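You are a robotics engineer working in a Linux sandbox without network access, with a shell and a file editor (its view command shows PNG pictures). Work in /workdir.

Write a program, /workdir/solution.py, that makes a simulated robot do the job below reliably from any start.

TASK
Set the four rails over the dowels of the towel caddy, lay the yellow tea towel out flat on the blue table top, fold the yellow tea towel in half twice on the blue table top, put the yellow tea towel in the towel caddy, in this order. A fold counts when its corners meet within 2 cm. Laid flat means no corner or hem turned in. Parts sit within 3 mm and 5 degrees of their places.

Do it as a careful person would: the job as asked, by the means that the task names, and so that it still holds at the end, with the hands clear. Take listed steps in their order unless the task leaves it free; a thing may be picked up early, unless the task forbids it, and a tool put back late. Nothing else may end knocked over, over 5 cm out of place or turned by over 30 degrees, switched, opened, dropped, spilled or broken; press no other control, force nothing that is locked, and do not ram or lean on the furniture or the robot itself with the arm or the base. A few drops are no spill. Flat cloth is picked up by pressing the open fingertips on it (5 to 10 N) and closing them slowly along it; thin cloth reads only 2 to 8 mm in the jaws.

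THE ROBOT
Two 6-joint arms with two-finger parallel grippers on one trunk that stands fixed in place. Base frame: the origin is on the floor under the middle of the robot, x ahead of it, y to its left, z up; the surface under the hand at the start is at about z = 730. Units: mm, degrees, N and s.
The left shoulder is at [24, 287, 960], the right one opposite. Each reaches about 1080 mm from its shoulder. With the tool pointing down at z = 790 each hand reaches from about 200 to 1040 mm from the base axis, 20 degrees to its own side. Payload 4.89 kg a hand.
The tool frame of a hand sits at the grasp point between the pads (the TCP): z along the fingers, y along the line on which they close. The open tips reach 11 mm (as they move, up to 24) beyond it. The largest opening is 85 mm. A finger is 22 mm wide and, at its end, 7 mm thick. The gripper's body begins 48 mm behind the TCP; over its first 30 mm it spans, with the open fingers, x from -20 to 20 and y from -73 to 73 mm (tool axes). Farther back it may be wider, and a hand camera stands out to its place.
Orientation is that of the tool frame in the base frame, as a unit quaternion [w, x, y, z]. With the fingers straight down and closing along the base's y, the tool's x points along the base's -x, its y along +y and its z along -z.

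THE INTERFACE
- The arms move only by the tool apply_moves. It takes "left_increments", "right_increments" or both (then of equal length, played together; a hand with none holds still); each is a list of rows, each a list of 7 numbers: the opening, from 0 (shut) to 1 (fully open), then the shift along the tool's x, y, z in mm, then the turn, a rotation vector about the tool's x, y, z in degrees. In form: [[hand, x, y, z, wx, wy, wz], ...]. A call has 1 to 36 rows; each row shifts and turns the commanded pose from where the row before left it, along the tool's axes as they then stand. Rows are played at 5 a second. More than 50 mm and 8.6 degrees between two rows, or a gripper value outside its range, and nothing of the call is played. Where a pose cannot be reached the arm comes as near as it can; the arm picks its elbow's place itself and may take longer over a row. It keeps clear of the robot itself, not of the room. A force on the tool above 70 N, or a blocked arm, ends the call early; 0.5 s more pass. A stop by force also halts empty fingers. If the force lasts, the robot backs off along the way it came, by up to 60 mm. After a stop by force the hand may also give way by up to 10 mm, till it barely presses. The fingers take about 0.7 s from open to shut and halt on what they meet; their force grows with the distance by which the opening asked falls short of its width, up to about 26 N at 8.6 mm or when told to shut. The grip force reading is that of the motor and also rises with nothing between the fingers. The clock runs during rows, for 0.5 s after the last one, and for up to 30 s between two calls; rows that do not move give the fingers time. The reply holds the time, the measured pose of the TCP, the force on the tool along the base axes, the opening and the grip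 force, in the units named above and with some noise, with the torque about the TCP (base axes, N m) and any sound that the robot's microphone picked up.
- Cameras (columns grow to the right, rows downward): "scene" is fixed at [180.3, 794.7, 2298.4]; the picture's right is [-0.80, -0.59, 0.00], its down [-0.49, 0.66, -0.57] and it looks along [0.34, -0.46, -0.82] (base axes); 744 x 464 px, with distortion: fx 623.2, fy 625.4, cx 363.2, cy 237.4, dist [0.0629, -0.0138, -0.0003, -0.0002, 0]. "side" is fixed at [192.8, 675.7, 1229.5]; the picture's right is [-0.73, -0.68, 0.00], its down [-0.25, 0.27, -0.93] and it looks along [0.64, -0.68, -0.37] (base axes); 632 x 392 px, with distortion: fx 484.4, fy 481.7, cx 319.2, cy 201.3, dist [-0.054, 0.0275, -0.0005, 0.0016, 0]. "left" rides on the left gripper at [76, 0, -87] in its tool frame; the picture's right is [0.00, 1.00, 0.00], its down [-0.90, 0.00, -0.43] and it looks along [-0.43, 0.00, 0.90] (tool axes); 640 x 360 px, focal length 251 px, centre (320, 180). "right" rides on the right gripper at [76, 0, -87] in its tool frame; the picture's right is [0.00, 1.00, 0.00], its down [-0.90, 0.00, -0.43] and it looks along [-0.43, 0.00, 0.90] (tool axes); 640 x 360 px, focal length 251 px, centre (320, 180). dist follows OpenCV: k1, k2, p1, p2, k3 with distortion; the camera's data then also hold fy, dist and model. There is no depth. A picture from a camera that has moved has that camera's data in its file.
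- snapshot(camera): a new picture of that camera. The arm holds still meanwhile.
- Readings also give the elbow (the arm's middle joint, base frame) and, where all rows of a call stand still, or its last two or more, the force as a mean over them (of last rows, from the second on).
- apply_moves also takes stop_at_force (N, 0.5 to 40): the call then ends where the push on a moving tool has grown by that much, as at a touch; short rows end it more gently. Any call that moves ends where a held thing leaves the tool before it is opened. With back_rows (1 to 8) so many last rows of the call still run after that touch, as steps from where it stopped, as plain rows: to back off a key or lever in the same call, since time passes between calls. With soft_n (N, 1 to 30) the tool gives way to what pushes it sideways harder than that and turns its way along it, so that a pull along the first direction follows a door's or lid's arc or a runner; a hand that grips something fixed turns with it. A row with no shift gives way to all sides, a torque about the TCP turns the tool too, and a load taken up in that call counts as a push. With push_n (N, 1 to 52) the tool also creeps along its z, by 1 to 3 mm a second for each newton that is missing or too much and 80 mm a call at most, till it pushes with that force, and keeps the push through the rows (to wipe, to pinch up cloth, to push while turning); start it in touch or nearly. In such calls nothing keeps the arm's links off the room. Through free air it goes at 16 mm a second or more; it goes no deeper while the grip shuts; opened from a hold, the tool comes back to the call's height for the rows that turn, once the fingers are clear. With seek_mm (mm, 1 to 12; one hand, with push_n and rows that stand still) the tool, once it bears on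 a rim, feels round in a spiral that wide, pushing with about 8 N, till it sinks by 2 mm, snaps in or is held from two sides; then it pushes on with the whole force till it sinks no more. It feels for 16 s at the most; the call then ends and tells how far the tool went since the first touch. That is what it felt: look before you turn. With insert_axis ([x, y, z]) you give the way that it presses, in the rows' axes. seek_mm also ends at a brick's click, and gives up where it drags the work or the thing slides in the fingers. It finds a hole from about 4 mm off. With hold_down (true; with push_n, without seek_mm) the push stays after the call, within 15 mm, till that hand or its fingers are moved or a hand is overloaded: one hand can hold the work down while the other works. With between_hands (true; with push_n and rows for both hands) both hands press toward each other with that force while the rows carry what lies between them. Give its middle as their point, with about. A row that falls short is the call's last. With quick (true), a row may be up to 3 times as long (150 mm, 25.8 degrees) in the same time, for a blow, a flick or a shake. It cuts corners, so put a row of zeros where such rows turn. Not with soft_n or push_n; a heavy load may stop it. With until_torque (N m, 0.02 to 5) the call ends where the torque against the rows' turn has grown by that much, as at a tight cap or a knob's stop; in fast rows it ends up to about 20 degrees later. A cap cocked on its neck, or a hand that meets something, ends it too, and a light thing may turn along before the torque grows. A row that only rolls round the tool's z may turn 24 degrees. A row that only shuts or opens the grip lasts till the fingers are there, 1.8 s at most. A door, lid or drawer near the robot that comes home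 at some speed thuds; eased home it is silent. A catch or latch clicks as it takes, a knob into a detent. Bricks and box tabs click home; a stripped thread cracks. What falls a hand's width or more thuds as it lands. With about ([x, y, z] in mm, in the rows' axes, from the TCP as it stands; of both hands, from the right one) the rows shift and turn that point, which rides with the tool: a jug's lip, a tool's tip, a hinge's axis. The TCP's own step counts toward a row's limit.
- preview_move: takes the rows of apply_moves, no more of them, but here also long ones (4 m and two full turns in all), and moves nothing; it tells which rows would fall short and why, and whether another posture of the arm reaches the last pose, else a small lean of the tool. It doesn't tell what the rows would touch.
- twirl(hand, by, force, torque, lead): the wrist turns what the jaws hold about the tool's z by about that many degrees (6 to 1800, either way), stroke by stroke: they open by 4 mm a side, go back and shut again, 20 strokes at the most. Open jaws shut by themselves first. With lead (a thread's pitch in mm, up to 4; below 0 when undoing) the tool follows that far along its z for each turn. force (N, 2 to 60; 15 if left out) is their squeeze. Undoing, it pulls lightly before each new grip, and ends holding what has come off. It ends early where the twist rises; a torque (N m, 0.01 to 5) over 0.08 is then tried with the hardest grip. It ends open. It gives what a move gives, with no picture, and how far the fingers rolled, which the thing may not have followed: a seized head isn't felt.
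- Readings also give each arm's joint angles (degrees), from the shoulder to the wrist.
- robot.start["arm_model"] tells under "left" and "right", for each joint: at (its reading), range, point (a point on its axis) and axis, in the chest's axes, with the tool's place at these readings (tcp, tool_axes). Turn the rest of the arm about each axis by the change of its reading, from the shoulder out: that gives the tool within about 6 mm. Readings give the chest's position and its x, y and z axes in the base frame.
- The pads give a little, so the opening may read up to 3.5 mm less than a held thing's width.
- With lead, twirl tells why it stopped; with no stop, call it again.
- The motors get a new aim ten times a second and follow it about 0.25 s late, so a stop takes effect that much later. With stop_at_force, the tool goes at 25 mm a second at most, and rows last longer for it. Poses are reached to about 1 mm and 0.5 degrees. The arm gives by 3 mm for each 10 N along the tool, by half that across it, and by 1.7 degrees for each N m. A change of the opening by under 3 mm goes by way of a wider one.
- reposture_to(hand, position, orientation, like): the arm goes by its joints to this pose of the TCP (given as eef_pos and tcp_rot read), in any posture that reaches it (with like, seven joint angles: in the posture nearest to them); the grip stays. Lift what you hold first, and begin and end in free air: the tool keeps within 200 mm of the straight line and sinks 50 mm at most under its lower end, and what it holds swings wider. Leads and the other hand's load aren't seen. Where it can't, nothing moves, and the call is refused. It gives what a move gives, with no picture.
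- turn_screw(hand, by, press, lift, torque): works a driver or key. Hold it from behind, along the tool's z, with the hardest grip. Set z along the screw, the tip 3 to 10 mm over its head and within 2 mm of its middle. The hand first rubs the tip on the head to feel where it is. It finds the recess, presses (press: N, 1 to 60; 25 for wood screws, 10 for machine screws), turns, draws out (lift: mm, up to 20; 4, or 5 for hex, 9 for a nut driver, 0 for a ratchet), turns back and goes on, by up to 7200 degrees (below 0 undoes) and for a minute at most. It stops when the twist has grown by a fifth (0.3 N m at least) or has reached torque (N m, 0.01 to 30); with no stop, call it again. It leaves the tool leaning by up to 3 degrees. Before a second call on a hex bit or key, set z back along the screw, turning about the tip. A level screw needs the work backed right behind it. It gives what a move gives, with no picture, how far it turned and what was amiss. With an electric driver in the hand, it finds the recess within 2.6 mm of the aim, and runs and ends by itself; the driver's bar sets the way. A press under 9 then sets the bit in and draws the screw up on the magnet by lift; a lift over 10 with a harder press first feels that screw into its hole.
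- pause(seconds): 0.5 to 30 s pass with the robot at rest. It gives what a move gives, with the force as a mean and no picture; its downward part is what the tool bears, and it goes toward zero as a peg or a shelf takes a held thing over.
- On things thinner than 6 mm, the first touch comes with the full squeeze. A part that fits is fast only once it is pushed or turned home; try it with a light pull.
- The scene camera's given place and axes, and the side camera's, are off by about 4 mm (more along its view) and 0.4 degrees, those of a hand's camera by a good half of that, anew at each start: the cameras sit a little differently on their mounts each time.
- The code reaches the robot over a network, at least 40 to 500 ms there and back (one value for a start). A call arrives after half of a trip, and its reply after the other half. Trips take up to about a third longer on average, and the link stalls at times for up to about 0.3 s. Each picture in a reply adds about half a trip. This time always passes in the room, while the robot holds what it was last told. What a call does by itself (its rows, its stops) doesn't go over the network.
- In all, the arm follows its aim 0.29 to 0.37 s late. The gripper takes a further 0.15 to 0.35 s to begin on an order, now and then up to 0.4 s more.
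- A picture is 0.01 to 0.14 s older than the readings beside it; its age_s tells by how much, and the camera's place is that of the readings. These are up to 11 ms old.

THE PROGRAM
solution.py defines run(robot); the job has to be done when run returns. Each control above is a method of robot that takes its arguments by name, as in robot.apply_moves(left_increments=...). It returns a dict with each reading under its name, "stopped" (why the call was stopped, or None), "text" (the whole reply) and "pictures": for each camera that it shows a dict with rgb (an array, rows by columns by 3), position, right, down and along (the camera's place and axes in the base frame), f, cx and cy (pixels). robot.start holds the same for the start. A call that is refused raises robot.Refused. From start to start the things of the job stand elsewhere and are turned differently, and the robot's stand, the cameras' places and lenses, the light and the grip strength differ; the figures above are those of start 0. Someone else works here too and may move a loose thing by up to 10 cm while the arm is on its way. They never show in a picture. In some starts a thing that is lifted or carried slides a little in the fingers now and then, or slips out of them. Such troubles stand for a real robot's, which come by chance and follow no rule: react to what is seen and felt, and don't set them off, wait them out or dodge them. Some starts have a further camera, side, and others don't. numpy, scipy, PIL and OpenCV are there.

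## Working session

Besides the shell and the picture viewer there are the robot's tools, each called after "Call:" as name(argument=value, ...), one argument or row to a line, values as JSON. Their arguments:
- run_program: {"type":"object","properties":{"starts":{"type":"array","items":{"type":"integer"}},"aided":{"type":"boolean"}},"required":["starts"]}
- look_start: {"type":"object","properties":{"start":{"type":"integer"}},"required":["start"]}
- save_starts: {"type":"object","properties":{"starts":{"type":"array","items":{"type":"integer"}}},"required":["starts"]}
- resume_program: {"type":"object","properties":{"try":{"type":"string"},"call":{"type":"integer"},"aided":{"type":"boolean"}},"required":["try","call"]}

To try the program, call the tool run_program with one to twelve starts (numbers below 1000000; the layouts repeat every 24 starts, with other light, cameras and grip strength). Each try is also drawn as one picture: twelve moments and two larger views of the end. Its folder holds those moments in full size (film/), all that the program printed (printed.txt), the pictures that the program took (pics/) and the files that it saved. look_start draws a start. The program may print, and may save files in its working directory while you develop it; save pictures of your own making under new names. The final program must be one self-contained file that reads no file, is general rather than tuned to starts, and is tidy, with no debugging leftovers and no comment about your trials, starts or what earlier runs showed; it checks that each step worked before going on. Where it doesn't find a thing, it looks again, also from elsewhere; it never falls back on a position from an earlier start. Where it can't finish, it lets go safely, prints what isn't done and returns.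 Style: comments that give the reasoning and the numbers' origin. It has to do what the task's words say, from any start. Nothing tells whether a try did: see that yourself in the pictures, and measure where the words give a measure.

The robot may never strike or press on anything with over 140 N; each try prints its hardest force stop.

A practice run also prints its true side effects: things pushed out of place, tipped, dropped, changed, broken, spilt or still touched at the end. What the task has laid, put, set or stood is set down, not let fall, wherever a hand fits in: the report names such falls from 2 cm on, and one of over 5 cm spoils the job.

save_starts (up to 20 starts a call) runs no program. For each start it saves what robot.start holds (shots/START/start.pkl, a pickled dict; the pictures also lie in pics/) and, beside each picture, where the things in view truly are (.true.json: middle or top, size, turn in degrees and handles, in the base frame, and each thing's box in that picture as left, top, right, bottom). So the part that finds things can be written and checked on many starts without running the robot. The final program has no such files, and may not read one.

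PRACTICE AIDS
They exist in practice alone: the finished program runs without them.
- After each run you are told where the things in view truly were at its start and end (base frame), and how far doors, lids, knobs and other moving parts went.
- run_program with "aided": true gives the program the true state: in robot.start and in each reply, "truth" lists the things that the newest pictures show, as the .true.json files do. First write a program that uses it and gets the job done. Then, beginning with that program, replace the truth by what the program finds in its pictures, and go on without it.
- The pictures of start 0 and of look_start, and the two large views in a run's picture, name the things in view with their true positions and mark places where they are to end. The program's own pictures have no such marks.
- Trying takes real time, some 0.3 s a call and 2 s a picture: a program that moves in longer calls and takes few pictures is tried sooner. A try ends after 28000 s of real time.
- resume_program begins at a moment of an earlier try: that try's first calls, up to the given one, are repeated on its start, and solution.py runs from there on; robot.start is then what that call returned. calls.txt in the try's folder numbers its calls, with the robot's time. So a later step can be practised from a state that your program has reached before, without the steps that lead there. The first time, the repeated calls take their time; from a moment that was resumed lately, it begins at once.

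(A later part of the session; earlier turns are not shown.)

```bash
cd /workdir; cat dev/p3_rails.py; cat dev/xlib.py; cat dev/mk.sh dev/n.sh dev/last.sh dev/mont.py dev/ex16.py
```

```text
# ---------------------------------------------------------------- looking around

def slot(caddy, side):
    """A rail's place on a side of the board (0 far, 1 left, 2 near, 3 right)."""
    middle = caddy[:2] + direction(caddy[2] + 90 * side) * (BOARD[side % 2] - RAIL_THICK) / 2
    return Rail(middle, caddy[2] + (0 if side % 2 else 90), BOARD_TOP + RAIL_HEIGHT)


class Station:
    """The arms together with what has been learnt about their cameras and about the caddy."""

    def __init__(self, robot):
        self.robot = robot
        self.arms = Arms(robot)
        self.mount = {h: np.zeros(6) for h in HANDS}
        self.table_colour = {h: None for h in HANDS}
        self.caddy = None              # x, y, yaw of the board
        self.railed = set()            # the sides that have their rail

    def view(self, hand):
        reply = self.robot.snapshot(camera=hand)
        self.arms.now.update(reply)
        view = View(reply["pictures"][hand], self.mount[hand], self.table_colour[hand], self.arms.width(hand))
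        self.table_colour[hand] = view.table_colour
        return view

    def look(self, hand, xy, height, yaw=0.0):
        """A view from `height` over the table, with xy in the middle of the part that the fingers leave free."""
        # The camera sits 76 behind and 87 above the TCP; that middle is 0.2 heights ahead of it.
        p = at(xy + direction(yaw) * (76 - 0.2 * height), TABLE + height - 87)
        self.arms.go(hand, p, self.arms.lean(hand, p, facing(yaw)), FULL_OPENING, rest=1)
        return self.view(hand)

    def park(self, hand):
        self.arms.rise(hand, TABLE + 200)
        self.arms.go(hand, [560, 430 if hand == "left" else -430, TABLE + 330], DOWN)

    def caddy_in(self, view, hand):
        """The caddy's pose in this view, or None. Set rails hide the edges, so their holes stand in."""
        guess, contrast = spot_patch(view, view.warm(), BOARD, BOARD_TOP)
        NOTE("spot", guess, round(contrast, 2))
        if contrast < 0.4:
            return None
        bare = copy.copy(view)
        bare.clear = view.clear.copy()
        if self.railed:
            rails = find_rails(view, BOARD_TOP + RAIL_HEIGHT, guess[:2] - 220, guess[:2] + 220)
            found = [(side, r) for side in self.railed for r in rails
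                     if np.linalg.norm(r.middle - slot(guess, side).middle) < 45
                     and abs(wrap(r.yaw - slot(guess, side).yaw, 180)) < 6]
            if len(found) < min(len(self.railed), 2):
                return None
            guess[2] += np.median([wrap(r.yaw - slot(guess, side).yaw, 180) for side, r in found])
            guess[:2] += np.median([r.middle - slot(guess, side).middle for side, r in found], axis=0)
            for side in self.railed:
                bare.hide_rail(*slot(guess, side))
        pose, _, support, share = fit_board([bare], guess, self.mount[hand], searches=(4, 3) if self.railed else (14, 5, 3))
        NOTE("fit", guess.round(1), pose.round(2), support, round(share, 2))
        if len(self.railed) == 4:
            return guess
        both_ways = self.railed or min(support[::2].sum(), support[1::2].sum()) >= 20
        return pose if both_ways and support.sum() >= 30 and share > 0.55 else None

    def find_caddy(self, hand="right"):
        """Check that the caddy is where it was; if it is not, search the table for it."""
        known = [] if self.caddy is None else [(self.caddy[:2], 500), (self.caddy[:2] + [40, -30], 430)]
        for xy, height in known + [((790, -150), 520), ((790, 50), 580), ((830, -350), 580)]:
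            view = self.look(hand, np.array(xy), height)
            pose = self.caddy_in(view, hand)
            if pose is not None:
                # One picture is less exact than the calibration, so only a clear shift counts.
                if self.caddy is None or np.abs((pose - self.caddy) * [1, 1, 2.5]).max() > 1.5:
                    self.caddy = pose
                return view
        raise Trouble("the towel caddy is not to be seen")

    def calibrate(self, hand, looks):
        """Correct a camera's mount: the bare board must come out the same from every side and height."""
        views = [self.look(hand, self.caddy[:2] + offset, height, yaw) for offset, height, yaw in looks]
        pose, mount, support, share = fit_board(views, self.caddy, self.mount[hand], free_mount=True)
        NOTE("CAL", hand, pose.round(2), mount.round(2), support, round(share, 2))
        if support.min() < 50 or share < 0.85:
            raise Trouble("the caddy's outline does not agree between the views")
        self.caddy, self.mount[hand] = pose, mount


# ---------------------------------------------------------------- the rails

RAIL_OPENING = 28.0                    # leaves 6 mm a side and still fits between rails 16 mm apart
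RAIL_CLEAR = BOARD_TOP + 2 * RAIL_HEIGHT + 8       # a carried rail's top, to pass 8 mm over the set ones
TRIES=8


class Rails:
    """Sets the four rails with the right hand, which has both the rails and the caddy in reach."""

    def __init__(self, station):
        self.station, self.arms = station, station.arms
        self.shifts = itertools.cycle((0, -35, 35))        # a fallen rail is tried at another spot each time

    def run(self):
        station = self.station
        for _ in range(TRIES):
            side = next(s for s in (0, 2, 1, 3) if s not in station.railed)
            try:
                rail = self.next_rail()
                if rail is not None:
                    self.set_rail(rail, side)
            except Trouble as trouble:
                print("rails:", str(trouble)[:90], N[0])
                self.free_hands()
            if len(station.railed) == 4:
                return
        raise Trouble("only %d of the four rails are set" % len(station.railed))

    def on_board(self, xy, margin=0.0):
        caddy = self.station.caddy
        return (np.abs((xy - caddy[:2]) @ rotation2(caddy[2])) < BOARD / 2 + margin).all()

    def loose_rails(self, view):
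        """The rails that stand on the table or on the board, other than those that are set."""
        caddy = self.station.caddy
        rails = [r for r in find_rails(view, TABLE + RAIL_HEIGHT, (560, -820), (1040, caddy[1] + 300))
                 if r.middle[0] < 960 and not self.on_board(r.middle, 12)]
        for r in find_rails(view, BOARD_TOP + RAIL_HEIGHT, caddy[:2] - 200, caddy[:2] + 200):
            if self.on_board(r.middle) and all(np.linalg.norm(r.middle - slot(caddy, s).middle) > 15 for s in self.station.railed):
                rails.append(r)
        return rails

    def next_rail(self):
        """A standing rail, measured from close above. A fallen one is stood up first, giving None."""
        station = self.station
        wanted = 4 - len(station.railed)
        views, standing = [], []
        for offset in (None, (-30, -280), (90, -380), (-60, -420), (50, -30)):
            views.append(station.find_caddy() if offset is None else station.look("right", station.caddy[:2] + offset, 420))
            standing += [r for r in self.loose_rails(views[-1]) if all(np.linalg.norm(r.middle - s.middle) > 15 for s in standing)]
            if len(standing) >= wanted:
                break
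        else:
            fallen = self.fallen_rail(views, standing + [slot(station.caddy, s) for s in station.railed])
            if fallen is not None:
                return self.stand_up(fallen)
        NOTE("standing", len(standing), "views", len(views))
        # Nearest first, so that no rail is carried over another.
        for rough in sorted(standing, key=lambda r: abs(r.middle[1] - station.caddy[1])):
            for rail in self.loose_rails(station.look("right", rough.middle, 310, rough.yaw)):
                if np.linalg.norm(rail.middle - rough.middle) < 15:
                    return rail
        raise Trouble("no loose rail is to be seen")

    def tilt_for(self, *rails):
        """The least tipping of the hand along the rail that brings all these places within reach."""
        return next((t for t in range(0, 30, 5)
                     if all(self.arms.stretch("right", at(r.middle, r.top), facing(r.yaw, t)) <= 800 for r in rails)), 30)

    def pick(self, rail, tilt):
        """Grip a standing rail by its middle; returns the height of the TCP over the rail's top."""
        arms, R = self.arms, facing(rail.yaw, tilt)
        along = direction(rail.yaw)
        arms.follow({"right": [(at(rail.middle, rail.top + 70), R, RAIL_OPENING), (at(rail.middle, rail.top + 32),)]})
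        arms.trim("right", at(rail.middle, rail.top + 32), R, within=1.0)
        if held_hole(self.station.view("right"), rail.middle - along * HOLE_PITCH / 2, along, rail.top) is None:
            raise Trouble("the rail is no longer where it was seen")
        # The pads then cover two thirds of the rail's height; a tipped hand stays higher for its camera's sake.
        if arms.go("right", at(rail.middle, rail.top - 4 + tilt / 4), step=8, stop_at_force=6):
            raise Trouble("the fingers met something beside the rail")
        arms.go("right", opening=0)
        if abs(arms.width("right") - RAIL_THICK) > 3:
            raise Trouble("the fingers did not close on a rail")
        return arms.pose("right")[0][2] - rail.top

    def in_hand(self, over):
        """Where the held rail's middle and top are, from the TCP; it may have slid since it was gripped."""
        view = self.station.view("right")
        if self.arms.width("right") < RAIL_THICK / 2:
            raise Slipped("the rail has left the fingers")
        p, R = self.arms.pose("right")
        along = unit(-R[:2, 0])
        top = held_top(view, p[:2], along, p[2] - over)
        NOTE("slide", round(top - (p[2] - over), 1))
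        top = top if abs(top - (p[2] - over)) > 2 else p[2] - over
        hole = held_hole(view, p[:2] - along * HOLE_PITCH / 2, along, top)
        if hole is None:
            raise Trouble("the rail has slid too far in the fingers")
        return along * ((hole - p[:2]) @ along + HOLE_PITCH / 2), p[2] - top

    def set_rail(self, rail, side):
        arms, caddy = self.arms, self.station.caddy
        place = slot(caddy, side)
        tilt = self.tilt_for(rail, place)
        over = self.pick(rail, tilt)
        R = facing(place.yaw, tilt)
        # The rail turns over the middle of the board and comes to its dowels low and from inside,
        # away from the leaflet and from the table's edge.
        inside = place.middle + 45 * unit(caddy[:2] - place.middle)
        way = [rail.middle, caddy[:2], inside] if side % 2 == 0 else [rail.middle, inside]
        arms.follow({"right": [(at(xy, RAIL_CLEAR + over), R if k else None) for k, xy in enumerate(way)]}, step=24)
        for seek in (4, 7):
            offset, over = self.in_hand(over)
            xy, seat = place.middle - offset, place.top + over
            hover = seat + DOWEL_LENGTH + 6
            arms.follow({"right": [(at(inside, hover),), (at(xy, hover),)]}, step=16)
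            arms.trim("right", at(xy, hover), R)
            arms.go("right", at(xy, seat - 3), step=4, stop_at_force=4)
            NOTE("side", side, "tilt", tilt, "off", offset.round(1), "contact", (arms.pose("right")[0] - at(xy, seat)).round(1))
            if arms.pose("right")[0][2] > seat + 4:
                arms.press("right", 15, seek_mm=seek)
                NOTE("  seek", (arms.pose("right")[0] - at(xy, seat)).round(1))
            if abs(arms.pose("right")[0][2] - seat) < 6:
                break
            arms.follow({"right": [(at(arms.aim["right"][0], hover),), (at(inside, hover), R)]}, step=12)
        else:
            raise Trouble("the rail did not find its dowels")
        arms.press("right", 20, rows=5)
        place = place._replace(middle=arms.pose("right")[0][:2] + offset)      # a seek may drag the caddy along
        arms.go("right", arms.aim["right"][0] + 3 * UP, opening=RAIL_OPENING)
        arms.rise("right", place.top + 70)
        self.check_seat(place)
        self.station.railed.add(side)

    def check_seat(self, place):
        inward = unit(self.station.caddy[:2] - place.middle)
        for shift, height in ((25, 330), (80, 400)):
            view = self.station.look("right", place.middle + shift * inward, height, place.yaw)
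            for r in find_rails(view, place.top, place.middle - 130, place.middle + 130):
                NOTE("  seat", (r.middle - place.middle).round(1), round(wrap(r.yaw - place.yaw, 180), 1))
                if np.linalg.norm(r.middle - place.middle) < 5 and abs(wrap(r.yaw - place.yaw, 180)) < 3:
                    return
        raise Trouble("the rail is not seen in its place")

    def put_on_board(self, hand, xy, opening):
        """Put a held rail down on the board, which is flat, free and far from the table's edges."""
        arms, caddy = self.arms, self.station.caddy
        tilt = np.degrees(np.arcsin(-arms.aim[hand][1][2, 0]))
        arms.rise(hand, RAIL_CLEAR + 5, step=24)
        arms.go(hand, at(xy, RAIL_CLEAR + 5), facing(caddy[2], tilt), step=24)
        arms.go(hand, at(xy, BOARD_TOP + 10), step=6, stop_at_force=4)
        arms.go(hand, arms.aim[hand][0] + UP, opening=opening)
        arms.rise(hand, RAIL_CLEAR + 40)

    def free_hands(self):
        """After trouble: set down what is still held, and get clear."""
        arms = self.arms
        for hand in HANDS:
            with contextlib.suppress(Trouble):
                if arms.opening[hand] == 0 and arms.width(hand) > RAIL_THICK / 2:
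                    spot = self.station.caddy[:2] + [-10, 45 if hand == "left" else 0]
                    self.put_on_board(hand, spot, arms.width(hand) + 12)
            arms.get_clear(hand, RAIL_CLEAR + 60)
        self.station.park("left")

    def fallen_rail(self, views, upright):
        """(x, y, yaw) of the brown bar that is none of the upright rails, or None."""
        def bar(view, low, high, cell):
            for rail in upright:
                view.hide_rail(*rail)
            return spot_patch(view, view.brown(), (RAIL_LENGTH, RAIL_HEIGHT), TABLE + RAIL_THICK + 6, low, high, cell)

        bars = [bar(view, (600, -760), (950, self.station.caddy[1] + 200), 4.0) for view in views]
        NOTE("bars", *[np.r_[b[0], round(b[1], 2)] for b in bars])
        for rough, _ in sorted(bars, key=lambda b: -b[1])[:3]:
            view = self.station.look("right", rough[:2], 380, rough[2])
            pose, contrast = bar(view, rough[:2] - 30, rough[:2] + 30, 2.0)
            NOTE("fallen", rough, pose, round(contrast, 2))
            if contrast > 0.25:
                return pose
        return None

    def pick_lying(self, pose, shift, tilt=0):
        """Grip a fallen rail across its width, `shift` from its middle."""
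        arms = self.arms
        grip, R = pose[:2] + shift * direction(pose[2]), facing(pose[2], tilt)
        arms.follow({"right": [(at(grip, TABLE + 130), R, 60), (at(grip, TABLE + 85),)]})
        arms.go("right", at(grip, TABLE + 10), step=6, stop_at_force=4)
        arms.go("right", arms.aim["right"][0] + 5 * UP)
        arms.go("right", opening=0)
        NOTE("lying", arms.pose("right")[0], arms.width("right"))
        if not RAIL_THICK - 3 < arms.width("right") < RAIL_HEIGHT + 6:
            arms.go("right", opening=60)
            raise Trouble("the fallen rail was not caught")

    def stand_up(self, pose):
        """Bring a fallen rail to the middle of the board, where it lies flat, and roll it upright there."""
        arms, caddy = self.arms, self.station.caddy
        if np.abs((pose - caddy) * [1, 1, 2]).max() > 45:
            if pose[1] > -400 and pose[2] < -45:
                pose = pose + [0, 0, 180]          # across the table, the hand can only tip away from its shoulder
            self.pick_lying(pose, next(self.shifts), self.tilt_for(Rail(pose[:2], pose[2], TABLE + 30)))
            return self.put_on_board("right", caddy[:2], arms.width("right") + 14)
        self.pick_lying(pose, 45)
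        if arms.width("right") < RAIL_HEIGHT - 5:
            return self.put_on_board("right", caddy[:2] + [45, 0], RAIL_OPENING)
        # Each hand gives half of the quarter roll by leaning toward the other. The rail's middle lies
        # 17 mm beyond the giving TCP; the taking hand grips 4 mm below the face that is to be the top.
        middle = at(caddy[:2] + [-15, 45], RAIL_CLEAR)
        ahead = np.array([1.0, 0.0, 0.0])
        giving, taking = turn(ahead, 45) @ DOWN, turn(ahead, -45) @ DOWN
        give = middle + 45 * ahead - 17 * giving[:, 2]
        take = middle - 40 * ahead - 16 * taking[:, 2]
        arms.follow({"left": [(take - 200 * taking[:, 2], taking, 40)]})
        arms.rise("right", RAIL_CLEAR, step=24)
        arms.follow({"right": [(give, giving)]}, step=24)
        arms.go("left", take - 45 * taking[:, 2])
        arms.go("left", take, step=8, stop_at_force=6)
        arms.go("left", opening=0)
        NOTE("handover", arms.width("left"), arms.force("left"), arms.pose("left")[0] - take, arms.pose("right")[0] - give)
        if abs(arms.width("left") - RAIL_THICK) > 4:
            arms.follow({"left": [(None, None, 40), (take - 200 * taking[:, 2],)]})
            raise Trouble("the left hand missed the rail")
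        arms.go("right", opening=60)
        arms.go("right", give - 200 * giving[:, 2])
        self.put_on_board("left", middle[:2] - 40 * ahead[:2], RAIL_OPENING)
        self.station.park("left")
import time
LOGS=[]
def LOG(*a): open("moves.log","a").write(" ".join(map(str,a))+"\n")
Z=730
def things(a,name): return [t for t in a.now['truth'] if t['name']==name]
def snap(a,c):
    r=a.robot.snapshot(camera=c); a.now.update(r); return r['pictures'][c]
def tw(a,c='scene'):
    snap(a,c); t=things(a,'yellow tea towel')
    if not t: snap(a,'scene'); t=things(a,'yellow tea towel')
    t=t[0]; C=np.array(t['own_corners']); print('TOWEL',C.astype(int).tolist(),t['lies_open'],t['top_z'],[round(np.linalg.norm(C[i]-C[i-1])) for i in range(4)],'call',N[0]); return C
N=[0]
class Count:
    def __init__(s,r): s.r=r; s.start=r.start; s.Refused=r.Refused
    def __getattr__(s,k):
        def f(**kw):
            N[0]+=1; return getattr(s.r,k)(**kw)
        return f
def pinch(a,spots,w=40,force=7,rows=3,lift=40):
    a.follow({h:[(at(p,840),R,w),(at(p,768),)] for h,(p,R) in spots.items()})
    for h,(p,R) in spots.items():
        a.go(h,at(p,735),step=6,stop_at_force=4,rest=0)
        a.follow({h:[(None,None,w*(1-i/rows)) for i in range(rows+1)]},push_n=force)
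        a.go(h,a.aim[h][0]+[0,0,8])
    a.follow({h:[(a.aim[h][0]+[0,0,lift],)] for h in spots})
    print('PINCH',[a.width(h) for h in spots])
def drag(a,h,p,q,R=DOWN,force=4,w=0):
    R=a.lean(h,at(p,750),R)
    a.follow({h:[(at(p,840),R,w),(at(p,768),)]})
    a.go(h,at(p,735),step=6,stop_at_force=3,rest=0)
    a.go(h,at(q,a.aim[h][0][2]),step=10,push_n=force)
    a.go(h,a.aim[h][0]+[0,0,60])
def hem_pinch(a,h,E,v,bite,w,rise,force=7,rows=3,yaw=None,lift=30,end=None):
    """E hem point, v outward unit; inner finger `rise` higher than the outer."""
    u=np.array([v[1],-v[0]]); R0=facing(heading(u) if yaw is None else yaw)
    def RR(w): return turn([u[0],u[1],0],-np.degrees(np.arcsin(rise/(max(w,end or w0)+7))))@R0
    w0=w
    R=RR(w); P=at(E-v*(bite-w/2),0)-R[:,2]*20*[1,1,0]
    a.follow({h:[(at(P,820),R,w),(at(P,766),)]})
    a.go(h,at(P,735),step=6,stop_at_force=4,rest=0)
    a.follow({h:[(None,None,w)]*2},push_n=force,rest=3)
    print('  touch z',a.pose(h)[0][2],'F',a.force(h),'torque',np.array(a.now[h+'_torque'])[:2]@u)
    a.follow({h:[(None,RR(w*(1-i/rows)),w*(1-i/rows)) for i in range(1,rows+1)]},push_n=force)
    z=a.pose(h)[0]; w1=a.width(h)
    a.go(h,a.aim[h][0]+[0,0,lift],R0)
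    print('PINCH',(bite,w,rise,force),z,w1,a.width(h))
    return P[:2]
np.set_printoptions(suppress=True,linewidth=200)
def NOTE(*a): open("notes.log","a").write("[%d] "%N[0]+" ".join(map(str,a))+"\n")
def run(robot):
    import traceback
    try: main(Count(robot))
    except Exception as e:
        open("trace.log","w").write(traceback.format_exc()); print("CRASH",repr(e)[:150],N[0])
cd /workdir; cat dev/p1_motion.py dev/p2_vision.py dev/p3_rails.py $(ls dev/p4*.py dev/p5*.py 2>/dev/null) dev/xlib.py "$@" > solution.py; python3 -m py_compile solution.py
cd /workdir; date; n=$(ls -d runs/* | tail -1 | cut -c1-8)
for d in ${n}_*; do echo "== $d"; grep -v -E "${1:-^$}" $d/notes.log | cut -c1-${3:-170} | tail -${2:-40}; [ -f $d/trace.log ] && tail -7 $d/trace.log | grep File | cut -c1-80; done
cd /workdir; date; d=$(ls -d runs/* | tail -1); echo $d; grep -E "TOWEL|PINCH" $d/printed.txt; python3 dev/mont.py ${2:-3} ${3:-0.8} $(ls $d/pics/*.png | tail -$1)
import sys,cv2,numpy as np
def mont(files,out,cols=2,scale=1.0):
    ims=[cv2.imread(f) if isinstance(f,str) else f for f in files]
    ims=[cv2.resize(i,None,fx=scale,fy=scale,interpolation=cv2.INTER_CUBIC if scale>1 else cv2.INTER_AREA) for i in ims]
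    H=max(i.shape[0] for i in ims);W=max(i.shape[1] for i in ims)
    rows=(len(ims)+cols-1)//cols
    M=np.zeros((rows*H,cols*W,3),np.uint8)
    for k,i in enumerate(ims):
        M[k//cols*H:k//cols*H+i.shape[0],k%cols*W:k%cols*W+i.shape[1]]=i
        if isinstance(files[k],str): cv2.putText(M,files[k].split('/')[-1][:-4],(k%cols*W+3,k//cols*H+14),0,0.5,(0,255,0),1)
    cv2.imwrite(out,M,[cv2.IMWRITE_JPEG_QUALITY,90])
if __name__=='__main__':
    mont(sys.argv[3:],'/tmp/m.jpg',int(sys.argv[1]),float(sys.argv[2]))
def main(robot):
    st=Station(robot); a=st.arms; H='right'
    st.park('left'); st.find_caddy()
    st.calibrate(H,[((0,0),450,0),((0,0),370,-90),((-70,0),230,0),((0,0),370,90),((0,0),420,160),((0,-150),400,0)])
    global TRIES; TRIES=8
    Rails(st).run(); print("DONE")
```

```bash
cd /workdir; for i in 3 4 5 6 7 8 9 10 11 17; do echo "#### ex$i"; cat dev/ex$i.py; done | cut -c1-220; ls runs/006_start0 runs/006_start0/pics runs/013_start0/pics | head -100
```

```text
#### ex3
def run(robot):
    b=Bot(robot)
    H=np.array([450,50,1250.])
    RR=Rz(60)@Ry(-90)@DOWN; a=RR[:,2]
    b.go('left',H,DOWN,0)
    print(robot.preview_move(right_increments=b.rows('right',H-a*300+[0,0,-330],RR,1,16)))
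    try: b.go('right',H-a*300+[0,0,-330],RR,1)
    except RuntimeError: pass
    b.snap('scene')
#### ex4
def run(robot):
    b=Bot(robot); T0=time.time()
    y0=b.thing('towel caddy')[0]['top'][1]+124
    t=b.thing('yellow tea towel')[0]; c=np.array(t['centre'])
    def L(p,R=DOWN,**k): return b.go('left',p,lean('left',p,R),**k)
    def over(): L([680,y0+320,1250],g=1); return tw(b,'left')
    b.go('right',[560,y0-330,1000],DOWN)
    pinch(b,'left',c,DOWN,w=40)
    L([c[0],c[1],1100]); L([760,y0+80,1330]); tw(b,'side')
    L([760,y0+560,800]); L([760,y0+620,765]); b.go('left',g=0.6); b.go('left',b.cmd['left'][0]+[0,0,100])
    t,C=over(); i=np.argmax(np.linalg.norm(C[:,:2]-[760,y0+620],axis=1)); A=C[i]
    d=np.array(t['centre'])-A; d[2]=0; d/=np.linalg.norm(d)
    R=Rz(wrap(heading(d)+90))@DOWN
    L([A[0],A[1],950],R)
    pinch(b,'left',A+d*22,R)
    L([760,y0+250,1100]); L([700,y0+80,1390]); tw(b,'side')
    L([720,y0+400,1100])
    b.go('right',[600,y0+60,950],DOWN); t,C=tw(b,'right'); j=(i+2)%4; P=C[j]
    d=np.array([0,1.,0]); R=Rz(0)@DOWN
    pinch(b,'right',P+d*22,R)
    def B(pl,pr,Rl=DOWN,Rr=DOWN,**k): return b.move({'left':(pl,lean('left',pl,Rl),None),'right':(pr,lean('right',pr,Rr),None)},**k)
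    B([800,y0+400,1100],[760,y0-20,1050])
    B([860,y0+480,1100],[860,y0-80,1100]); tw(b,'side')
    B([860,y0+480,1030],[860,y0-80,1030])
    B([620,y0+480,765],[620,y0-70,840]); b.go('left',g=0.6); b.go('left',b.cmd['left'][0]+[0,0,100])
    t,C=over()
    k={0:1,1:0,2:3,3:2}[j]; P=C[k]
    d=np.array(t['centre'])-P; d[2]=0; d/=np.linalg.norm(d)
    R=Rz(wrap(heading(d)+90))@DOWN
    L([P[0],P[1],950],R)
    pinch(b,'left',P+d*22,R)
    B([800,y0+420,1150],[780,y0+20,1150])
    B([900,y0+490,1150],[900,y0+40,1150]); tw(b,'side')
    B([900,y0+490,1090],[900,y0+40,1090])
    B([600,y0+490,765],[600,y0+40,765]); tw(b,'side')
    b.move({h:(None,None,0.6) for h in BASE}); b.move({h:(b.cmd[h][0]+[0,0,100],None,None) for h in BASE})
    b.go('right',[560,y0-330,1000],DOWN)
    over()
    print('real',time.time()-T0)
#### ex5
def run(robot):
    a=Arms(Count(robot)); y0=-1
    def B(pl,pr,Rl=DOWN,Rr=DOWN,**k): return a.follow({'left':[(pl,a.lean('left',pl,Rl))],'right':[(pr,a.lean('right',pr,Rr))]},**k)
    tw(a,'left'); snap(a,'right')
    Rl=a.aim['left'][1];Rr=a.aim['right'][1]
    B([930,y0+480,1100],[930,y0+60,1100])
    B([930,y0+480,1050],[930,y0+60,1050])
    B([640,y0+480,765],[640,y0+60,765],facing(0,30),facing(0,30),step=30); tw(a,'left')
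    a.follow({h:[(None,None,50),(a.aim[h][0]+[-40,0,30],),(a.aim[h][0]+[-40,0,130],)] for h in HANDS})
    a.follow({'right':[([560,y0-330,1000],DOWN)],'left':[([660,y0+280,1200],DOWN,85)]})
    C=tw(a,'left')
    for i in range(2):
      for c in C:
        m=C.mean(0); d=unit((c-m)[:2])
        h='left'
        drag(a,h,c[:2]-d*45,c[:2]-d*20)
      a.go('left',[660,y0+280,1200],DOWN,85);C=tw(a,'left')
      break
#### ex6
def run(robot):
    a=Arms(Count(robot)); y0=-1
    C=tw(a,'left')
    drag(a,'left',[900,500],[915,530])
    drag(a,'left',[660,70],[645,85])
    a.go('left',[640,470,860],DOWN,85); C=tw(a,'left')
    a.go('left',[660,y0+280,1200],DOWN,85);C=tw(a,'left')
    nr,nl,fl,fr=C[:,:2]
    u=unit(fr+fl-nr-nl); v=np.array([-u[1],u[0]]); yaw=heading(u)
    R={'left':facing(yaw-90),'right':facing(yaw+90)}
    P={'right':nr+v*20+u*10,'left':nl-v*20+u*10}
    pinch(a,{h:(P[h],R[h]) for h in HANDS},w=40,lift=25); tw(a,'left'); snap(a,'right')
    a.follow({h:[(at(P[h]-u*120,790),)] for h in HANDS},step=25); C=tw(a,'left'); snap(a,'right')
    nr,nl,fl,fr=C[:,:2]
    Q={'right':fr+v*20-u*15,'left':fl-v*20-u*15}
    S={h:a.aim[h][0][:2] for h in HANDS}
    a.follow({h:[(at(S[h]+(Q[h]-S[h])*f,z),) for f,z in((0.2,850),(0.5,885),(0.8,830),(1,765))] for h in HANDS},step=25)
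    tw(a,'left'); snap(a,'right'); snap(a,'side')
    a.follow({h:[(None,None,25)] for h in HANDS}); tw(a,'left')
    a.follow({h:[(at(Q[h]+u*45,762),),(at(Q[h]+u*45,850),)] for h in HANDS},step=15)
    a.follow({'right':[([560,y0-330,1000],DOWN)],'left':[([600,y0+280,1100],DOWN,85)]})
    C=tw(a,'left')
#### ex7
def run(robot):
    a=Arms(Count(robot)); y0=-1
    a.opening={h:25 for h in HANDS}
    a.follow({h:[(a.aim[h][0]+[-10,0,100],)] for h in HANDS})
    a.follow({'right':[([560,y0-330,1000],DOWN)],'left':[([620,y0+300,1000],DOWN,85)]})
    C=tw(a,'left')
    r=(C[0]+C[3])[:2]/2; l=(C[1]+C[2])[:2]/2
    v=unit(l-r); u=np.array([v[1],-v[0]])
    P=l-u*80-v*12; Q=r-u*80+v*25; R=facing(heading(u))
    pinch(a,{'left':(P,R)},w=45,lift=25); tw(a,'left')
    a.follow({'left':[(at(P+(Q-P)*f,z),) for f,z in((0.2,880),(0.5,940),(0.8,850),(1,767))]},step=25)
    tw(a,'left'); snap(a,'side')
    a.go('left',opening=25)
    a.follow({'left':[(at(Q-v*35,764),),(at(Q-v*35,850),)]},step=15)
    a.go('left',[600,y0+200,900],DOWN,85); C=tw(a,'left')
    a.go('left',[560,y0+500,1000],DOWN,85)
    P=r-u*80+v*14
    pinch(a,{'right':(P,R)},w=50,lift=25); tw(a,'right')
    a.follow({'right':[(at(P+v*120,980),),(at(P+v*150,1070),)]},step=25); tw(a,'side')
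    R=facing(-90)
    a.go('right',[880,-125,1070],a.lean('right',[880,-125,1070],R),step=25); tw(a,'side')
    a.go('right',[880,-125,995],step=25); tw(a,'side')
    a.go('right',[690,-125,782],R,step=20); tw(a,'side')
    a.go('right',opening=25); a.go('right',[680,-125,782]);a.go('right',[680,-125,900],DOWN); tw(a,'right')
#### ex8
def run(robot):
    a=Arms(Count(robot)); y0=-1
    a.opening={h:25 for h in HANDS}
    a.follow({h:[(a.aim[h][0]+[-10,0,100],)] for h in HANDS})
    a.follow({'right':[([560,y0-330,1000],DOWN)],'left':[([620,y0+300,1000],DOWN,85)]})
    C=tw(a,'left')
    r=(C[0]+C[3])[:2]/2; l=(C[1]+C[2])[:2]/2
    v=unit(l-r); u=np.array([v[1],-v[0]])
    bite=22; w=36
    P=l-u*85-v*(bite-w/2); Q=r-u*85+v*28; R=facing(heading(u))
    pinch(a,{'left':(P,R)},w=w,lift=25); tw(a,'left')
    a.follow({'left':[(at(P+(Q-P)*f,z),) for f,z in((0.2,880),(0.5,940))]},step=25);tw(a,'side')
    a.follow({'left':[(at(P+(Q-P)*f,z),) for f,z in((0.8,850),(1,767))]},step=25)
    tw(a,'left'); snap(a,'side')
    a.go('left',opening=25)
    a.follow({'left':[(at(Q-v*35,764),),(at(Q-v*35,850),)]},step=15)
    a.go('left',[640,y0+180,850],DOWN,85); C=tw(a,'left'); snap(a,'side')
    bite=28; w=44
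    P=(l+r)/2-u*85-v*(bite-w/2)
    pinch(a,{'left':(P,R)},w=w,lift=25); tw(a,'left')
    a.follow({'left':[(at(P-v*100,920),),(at(P-v*170,1070),)]},step=25); tw(a,'side')
    R=facing(-90)
    a.go('left',[860,50,1070],a.lean('left',[860,50,1070],R),step=25); tw(a,'side')
    a.go('left',[860,-125,1070],a.lean('left',[860,-125,1070],R),step=25)
    a.go('left',[860,-125,995],step=25); tw(a,'side')
    a.go('left',[690,-125,782],R,step=20); tw(a,'side')
    a.go('left',opening=25); a.go('left',[680,-125,782]);a.go('left',[680,-125,900],DOWN); tw(a,'left')
#### ex9
def run(robot):
    a=Arms(Count(robot)); y0=-1
    a.opening={h:25 for h in HANDS}
    a.follow({h:[(a.aim[h][0]+[-10,0,100],)] for h in HANDS})
    a.follow({'right':[([560,y0-330,1000],DOWN)],'left':[([620,y0+300,1000],DOWN,85)]})
    for bite,w,rise,f,end in ((24,30,2.5,7,10),(24,30,4,7,None),(24,30,2,15,None),(30,36,3,10,15)):
        C=tw(a,'scene')
        r=(C[0]+C[3])[:2]/2; l=(C[1]+C[2])[:2]/2
        v=unit(l-r); u=np.array([v[1],-v[0]])
        P=hem_pinch(a,'left',l-u*85,v,bite,w,rise,f,end=end,lift=50); tw(a,'left')
        a.go('left',at(P+v*10,765)); a.go('left',opening=25)
        a.follow({'left':[(at(P+v*50,760),),(at(P+v*50,830),)]},step=15); snap(a,'left')
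#### ex10
def run(robot):
    a=Arms(Count(robot)); y0=-1
    a.opening={h:25 for h in HANDS}
    a.follow({h:[(a.aim[h][0]+[-10,0,100],)] for h in HANDS})
    a.follow({'right':[([560,y0-330,1000],DOWN)],'left':[([620,y0+300,1000],DOWN,85)]})
    a.go('left',[700,650-40,800],DOWN,0); a.go('left',[700,610,735],step=6,stop_at_force=4,rest=0); a.go('left',push_n=7,rest=4); print('table',a.pose('left')[0]); a.go('left',[700,610,830])
    for k,(bite,w,f) in enumerate(((45,55,7),(45,55,7),(60,70,7),(55,42,7),(75,62,7),(38,46,7))):
        C=tw(a,'scene')
        r=(C[0]+C[3])[:2]/2; l=(C[1]+C[2])[:2]/2
        v=unit(l-r); u=np.array([v[1],-v[0]]); yaw=heading(u)
        E=l-u*85
        if k%2: E,v=r-u*85,-v
        try: P=hem_pinch(a,'left',E,v,bite,w,0,f,yaw=yaw,lift=110)
        except Slipped: print('SLIP'); a.go('left',a.aim['left'][0]+[0,0,80]); continue
        tw(a,'left')
        a.go('left',at(P+v*10,765)); a.go('left',opening=25)
        a.follow({'left':[(at(P+v*65,760),),(at(P+v*65,830),)]},step=15); snap(a,'left')
#### ex11
def run(robot):
    a=Arms(Count(robot)); y0=-1
    a.opening={h:25 for h in HANDS}
    a.follow({h:[(a.aim[h][0]+[-10,0,100],)] for h in HANDS})
    a.follow({'right':[([560,y0-330,1000],DOWN)],'left':[([620,y0+300,1000],DOWN,85)]})
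    C=tw(a,'scene')
    r=(C[0]+C[3])[:2]/2; l=(C[1]+C[2])[:2]/2
    v=unit(l-r); u=np.array([v[1],-v[0]]); yaw=heading(u)
    P=hem_pinch(a,'left',l-u*85,v,46,55,0,7,yaw=yaw,lift=20)
    C=tw(a,'scene'); r=(C[0]+C[3])[:2]/2
    Q=r-u*85+v*48
    a.follow({'left':[(at(P+(Q-P)*f,z),) for f,z in((0.15,860),(0.5,930))]},step=25);tw(a,'side')
    a.follow({'left':[(at(P+(Q-P)*f,z),) for f,z in((0.8,850),(1,768))]},step=25)
    tw(a,'left'); snap(a,'side')
    a.go('left',opening=25);tw(a,'left')
    a.follow({'left':[(at(Q-v*55,764),),(at(Q-v*55,850),)]},step=15)
    a.go('left',[640,y0+200,880],DOWN,85); C=tw(a,'left'); snap(a,'side')
    r=C[:,:2].mean(0)
    P=hem_pinch(a,'left',r+v*246-u*85,v,52,62,0,7,yaw=yaw,lift=30); tw(a,'left')
    a.follow({'left':[(at(P-v*40,900),),(at(P-v*130,1020),)]},step=25); tw(a,'side')
    R=facing(-90)
    a.go('left',[860,50,1040],a.lean('left',[860,50,1040],R),step=25)
    a.go('left',[860,-125,1040],a.lean('left',[860,-125,1040],R),step=25); tw(a,'side')
    a.go('left',[870,-125,965],step=25)
    a.go('left',[710,-125,782],R,step=20); tw(a,'side')
    a.go('left',opening=25); a.go('left',[680,-125,778]);a.go('left',[680,-125,900],DOWN); tw(a,'left')
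#### ex17
def main(robot):
    a=Arms(robot); y0=-1; L='left'
    a.opening={h:25 for h in HANDS}
    a.follow({h:[(a.aim[h][0]+[-10,0,100],)] for h in HANDS})
    a.follow({'right':[([560,y0-330,1000],DOWN)],'left':[([620,y0+300,1000],DOWN,85)]})
    C=tw(a,'left')
    r=(C[0]+C[3])[:2]/2; l=(C[1]+C[2])[:2]/2
    v=unit(l-r); u=np.array([v[1],-v[0]]); P=(l+r)/2-u*85; R=facing(heading(u))
    pinch(a,{L:(P,R)},w=85,lift=25,rows=5); tw(a,L)
    a.go(L,at(P,1020),step=25); tw(a,'side')
    Q=np.array([900,230]); R=facing(-90)
    a.go(L,at(Q,1020),R,step=25); tw(a,'side')
    a.go(L,at(Q,985),step=15); tw(a,'side')
    a.go(L,at(Q-[240,0],765),step=15); tw(a,'side')
    a.go(L,opening=25); a.follow({L:[(at(Q-[280,0],765),),(at(Q-[280,0],900),),([730,230,1000],DOWN,85)]}); tw(a,L); snap(a,'side')
runs/006_start0:
calls.txt
film
film.png
pics
printed.txt
solution.py

runs/006_start0/pics:
000_left.json
000_left.png
000_right.json
000_right.png
000_scene.json
000_scene.png
000_side.json
000_side.png
012_side.json
012_side.png
020_left.json
020_left.png
032_side.json
032_side.png
036_right.json
036_right.png
047_side.json
047_side.png
055_left.json
055_left.png
067_side.json
067_side.png
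070_side.json
070_side.png

runs/013_start0/pics:
145_scene.json
145_scene.png
152_scene.json
152_scene.png
154_side.json
154_side.png
156_left.json
156_left.png
157_side.json
157_side.png
159_left.json
159_left.png
163_left.json
163_left.png
164_side.json
164_side.png
170_left.json
170_left.png
173_side.json
173_side.png
176_side.json
176_side.png
180_side.json
180_side.png
184_left.json
184_left.png
```

View /workdir/start0/pics/000_scene.png

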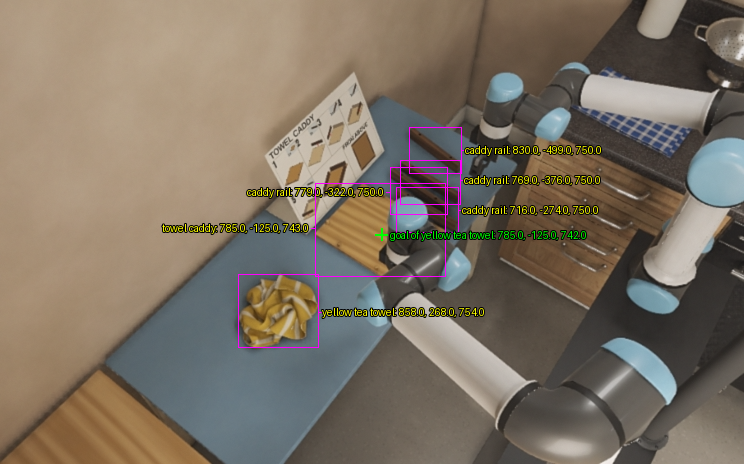

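```bash
cd /workdir; python3 dev/mont.py 3 0.8 $(ls runs/006_start0/pics/0[1-9]*.png) runs/007_start0/pics/*left.png; cat runs/006_start0/printed.txt | cut -c1-200 | head -30; cp /tmp/m.jpg /tmp/m1.jpg; python3 dev/mont.py 3 0.8 $(ls runs/013_start0/pics/*.png); cat runs/013_start0/printed.txt | grep -E "TOWEL|PINCH" | cut -c1-200
```

```text
move right [ 560. -331. 1000.] -> [559.3, -330.4, 1000.9] F [0.0, -0.2, 0.4] w 85.1 t 1.3 
move left [858. 268. 830.] -> [856.5, 267.9, 831.7] F [0.9, -0.3, 0.4] w 40.3 t 4.4 
move left [858. 268. 765.] -> [857.1, 267.9, 767.6] F [-0.2, 0.7, 0.5] w 40.3 t 5.8 
   TEXT ["stopped in row 4 (left hand): the force on the tool changed by as much as was asked; the commanded pose now lies on the row's line, as far along as the tool got"]
move left [858. 268. 735.] -> [857.4, 267.9, 757.9] F [1.4, 0.9, 1.3] w 40.3 t 7.6 stopped in row 4 (left hand): the force on the tool changed by as much
pinch [857.8, 267.6, 759.0] [0.2, -1.5, 6.5] 8.1 16.4 None
move left [857.8 267.6 799. ] -> [856.5, 267.1, 794.9] F [0.8, 0.8, -0.3] w 2.8 t 18.3 
move left [ 858.  268. 1100.] -> [856.4, 265.9, 1093.7] F [-0.2, 0.0, -0.7] w 2.8 t 20.9 
move left [ 760.   79. 1330.] -> [762.3, 75.7, 1326.4] F [-0.5, 0.0, -0.4] w 2.8 t 23.5 
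TOWEL [[744.0, 93.0, 1090.0], [823.0, 117.0, 1069.0], [800.0, 29.0, 1046.0], [716.0, 116.0, 1242.0]] 0.11 1332.0 [156, 85, 94, 230]
move left [760. 559. 800.] -> [759.9, 559.7, 798.3] F [0.4, -0.2, 0.3] w 2.8 t 29.0 
move left [760. 619. 765.] -> [759.8, 619.4, 767.4] F [-0.1, -1.8, 8.7] w 3.2 t 30.4 
move left [760. 619. 765.] -> [760.3, 619.8, 769.1] F [0.0, -0.9, 0.4] w 51.0 t 33.7 
move left [760. 619. 865.] -> [759.6, 618.2, 864.4] F [0.1, -0.2, -0.2] w 51.0 t 35.3 
move left [ 680.  319. 1250.] -> [681.0, 315.8, 1246.6] F [0.2, -0.4, -0.2] w 85.1 t 39.0 
TOWEL [[702.0, 479.0, 731.0], [814.0, 472.0, 731.0], [821.0, 353.0, 731.0], [682.0, 625.0, 731.0]] 0.21 793.0 [147, 112, 119, 305]
move left [821. 353. 950.] -> [819.7, 351.1, 946.6] F [-0.2, -0.4, 0.2] w 85.1 t 42.4 
move left [814.5 374.  830. ] -> [811.7, 372.7, 826.4] F [-0.3, 0.0, 0.4] w 45.2 t 44.2 
move left [814.5 374.  765. ] -> [813.0, 374.8, 761.3] F [-0.8, 0.4, -0.8] w 45.2 t 45.7 
   TEXT ["stopped in row 3 (left hand): the force on the tool changed by as much as was asked; the commanded pose now lies on the row's line, as far along as the tool got"]
move left [814.5 374.  735. ] -> [813.5, 375.0, 753.0] F [0.2, -0.2, 2.1] w 45.2 t 47.4 stopped in row 3 (left hand): the force on the tool changed by as much
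pinch [813.9, 375.5, 755.4] [-0.5, 0.0, 8.2] 2.5 51.0 None
move left [813.9 375.5 795.4] -> [813.1, 374.6, 792.3] F [-0.3, 0.4, 1.0] w 2.5 t 52.3 
move left [ 760.  249. 1100.] -> [759.2, 248.4, 1096.8] F [0.3, -0.4, -1.0] w 2.5 t 55.2 
move left [ 700.   79. 1390.] -> [699.9, 78.3, 1385.2] F [-0.4, -0.9, -0.5] w 2.5 t 58.1 
TOWEL [[698.0, 34.0, 806.0], [702.0, 131.0, 1089.0], [705.0, 73.0, 1362.0], [656.0, 77.0, 920.0]] 0.08 1385.0 [129, 299, 279, 445]
move left [ 720.  399. 1100.] -> [719.8, 401.1, 1096.1] F [0.3, 0.1, -0.6] w 2.5 t 61.9 
move right [600.  59. 950.] -> [600.1, 59.7, 951.8] F [0.2, -0.8, 0.3] w 85.1 t 65.9 
TOWEL [[711.0, 125.0, 739.0], [748.0, 449.0, 780.0], [715.0, 400.0, 1072.0], [656.0, 303.0, 737.0]] 0.19 1087.0 [186, 329, 298, 354]
move right [711. 147. 830.] -> [711.0, 147.3, 831.6] F [0.1, 0.9, -0.7] w 45.3 t 69.5 
TOWEL [[856, 64, 735], [819, 543, 735], [818, 548, 731], [854, 59, 736]] 0.51 743.0 [5, 480, 6, 490] call 3
PINCH (46, 55, 0, 7) [735.6 520.2 755.9] 4.0 3.4
TOWEL [[854, 88, 735], [794, 561, 750], [797, 559, 735], [851, 83, 736]] 0.48 780.0 [6, 477, 15, 479] call 9
TOWEL [[854, 88, 735], [807, 362, 905], [805, 360, 888], [851, 83, 736]] 0.3 935.0 [6, 326, 17, 319] call 11
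TOWEL [[854, 84, 734], [829, 162, 752], [835, 162, 740], [852, 79, 735]] 0.26 775.0 [5, 84, 13, 85] call 13
TOWEL [[854, 84, 734], [833, 157, 752], [838, 160, 740], [852, 79, 734]] 0.26 766.0 [5, 78, 13, 82] call 16
TOWEL [[853, 83, 732], [850, 87, 749], [850, 104, 752], [852, 78, 731]] 0.26 759.0 [5, 18, 17, 33] call 19
PINCH (52, 62, 0, 7) [751.8 304.7 757.2] 8.0 8.0
TOWEL [[856, 112, 733], [852, 116, 747], [853, 133, 752], [855, 108, 733]] 0.24 782.0 [4, 15, 18, 31] call 26
TOWEL [[840, 162, 785], [837, 149, 797], [839, 131, 818], [826, 164, 777]] 0.07 1020.0 [16, 18, 28, 54] call 28
TOWEL [[836, -194, 814], [822, -174, 822], [805, -162, 840], [854, -195, 807]] 0.07 1056.0 [19, 26, 28, 68] call 31
TOWEL [[841, -191, 743], [831, -185, 743], [784, -185, 743], [876, -196, 743]] 0.18 787.0 [35, 12, 47, 93] call 34
TOWEL [[841, -191, 743], [831, -185, 743], [784, -186, 743], [877, -196, 743]] 0.22 786.0 [36, 12, 47, 94] call 38
```

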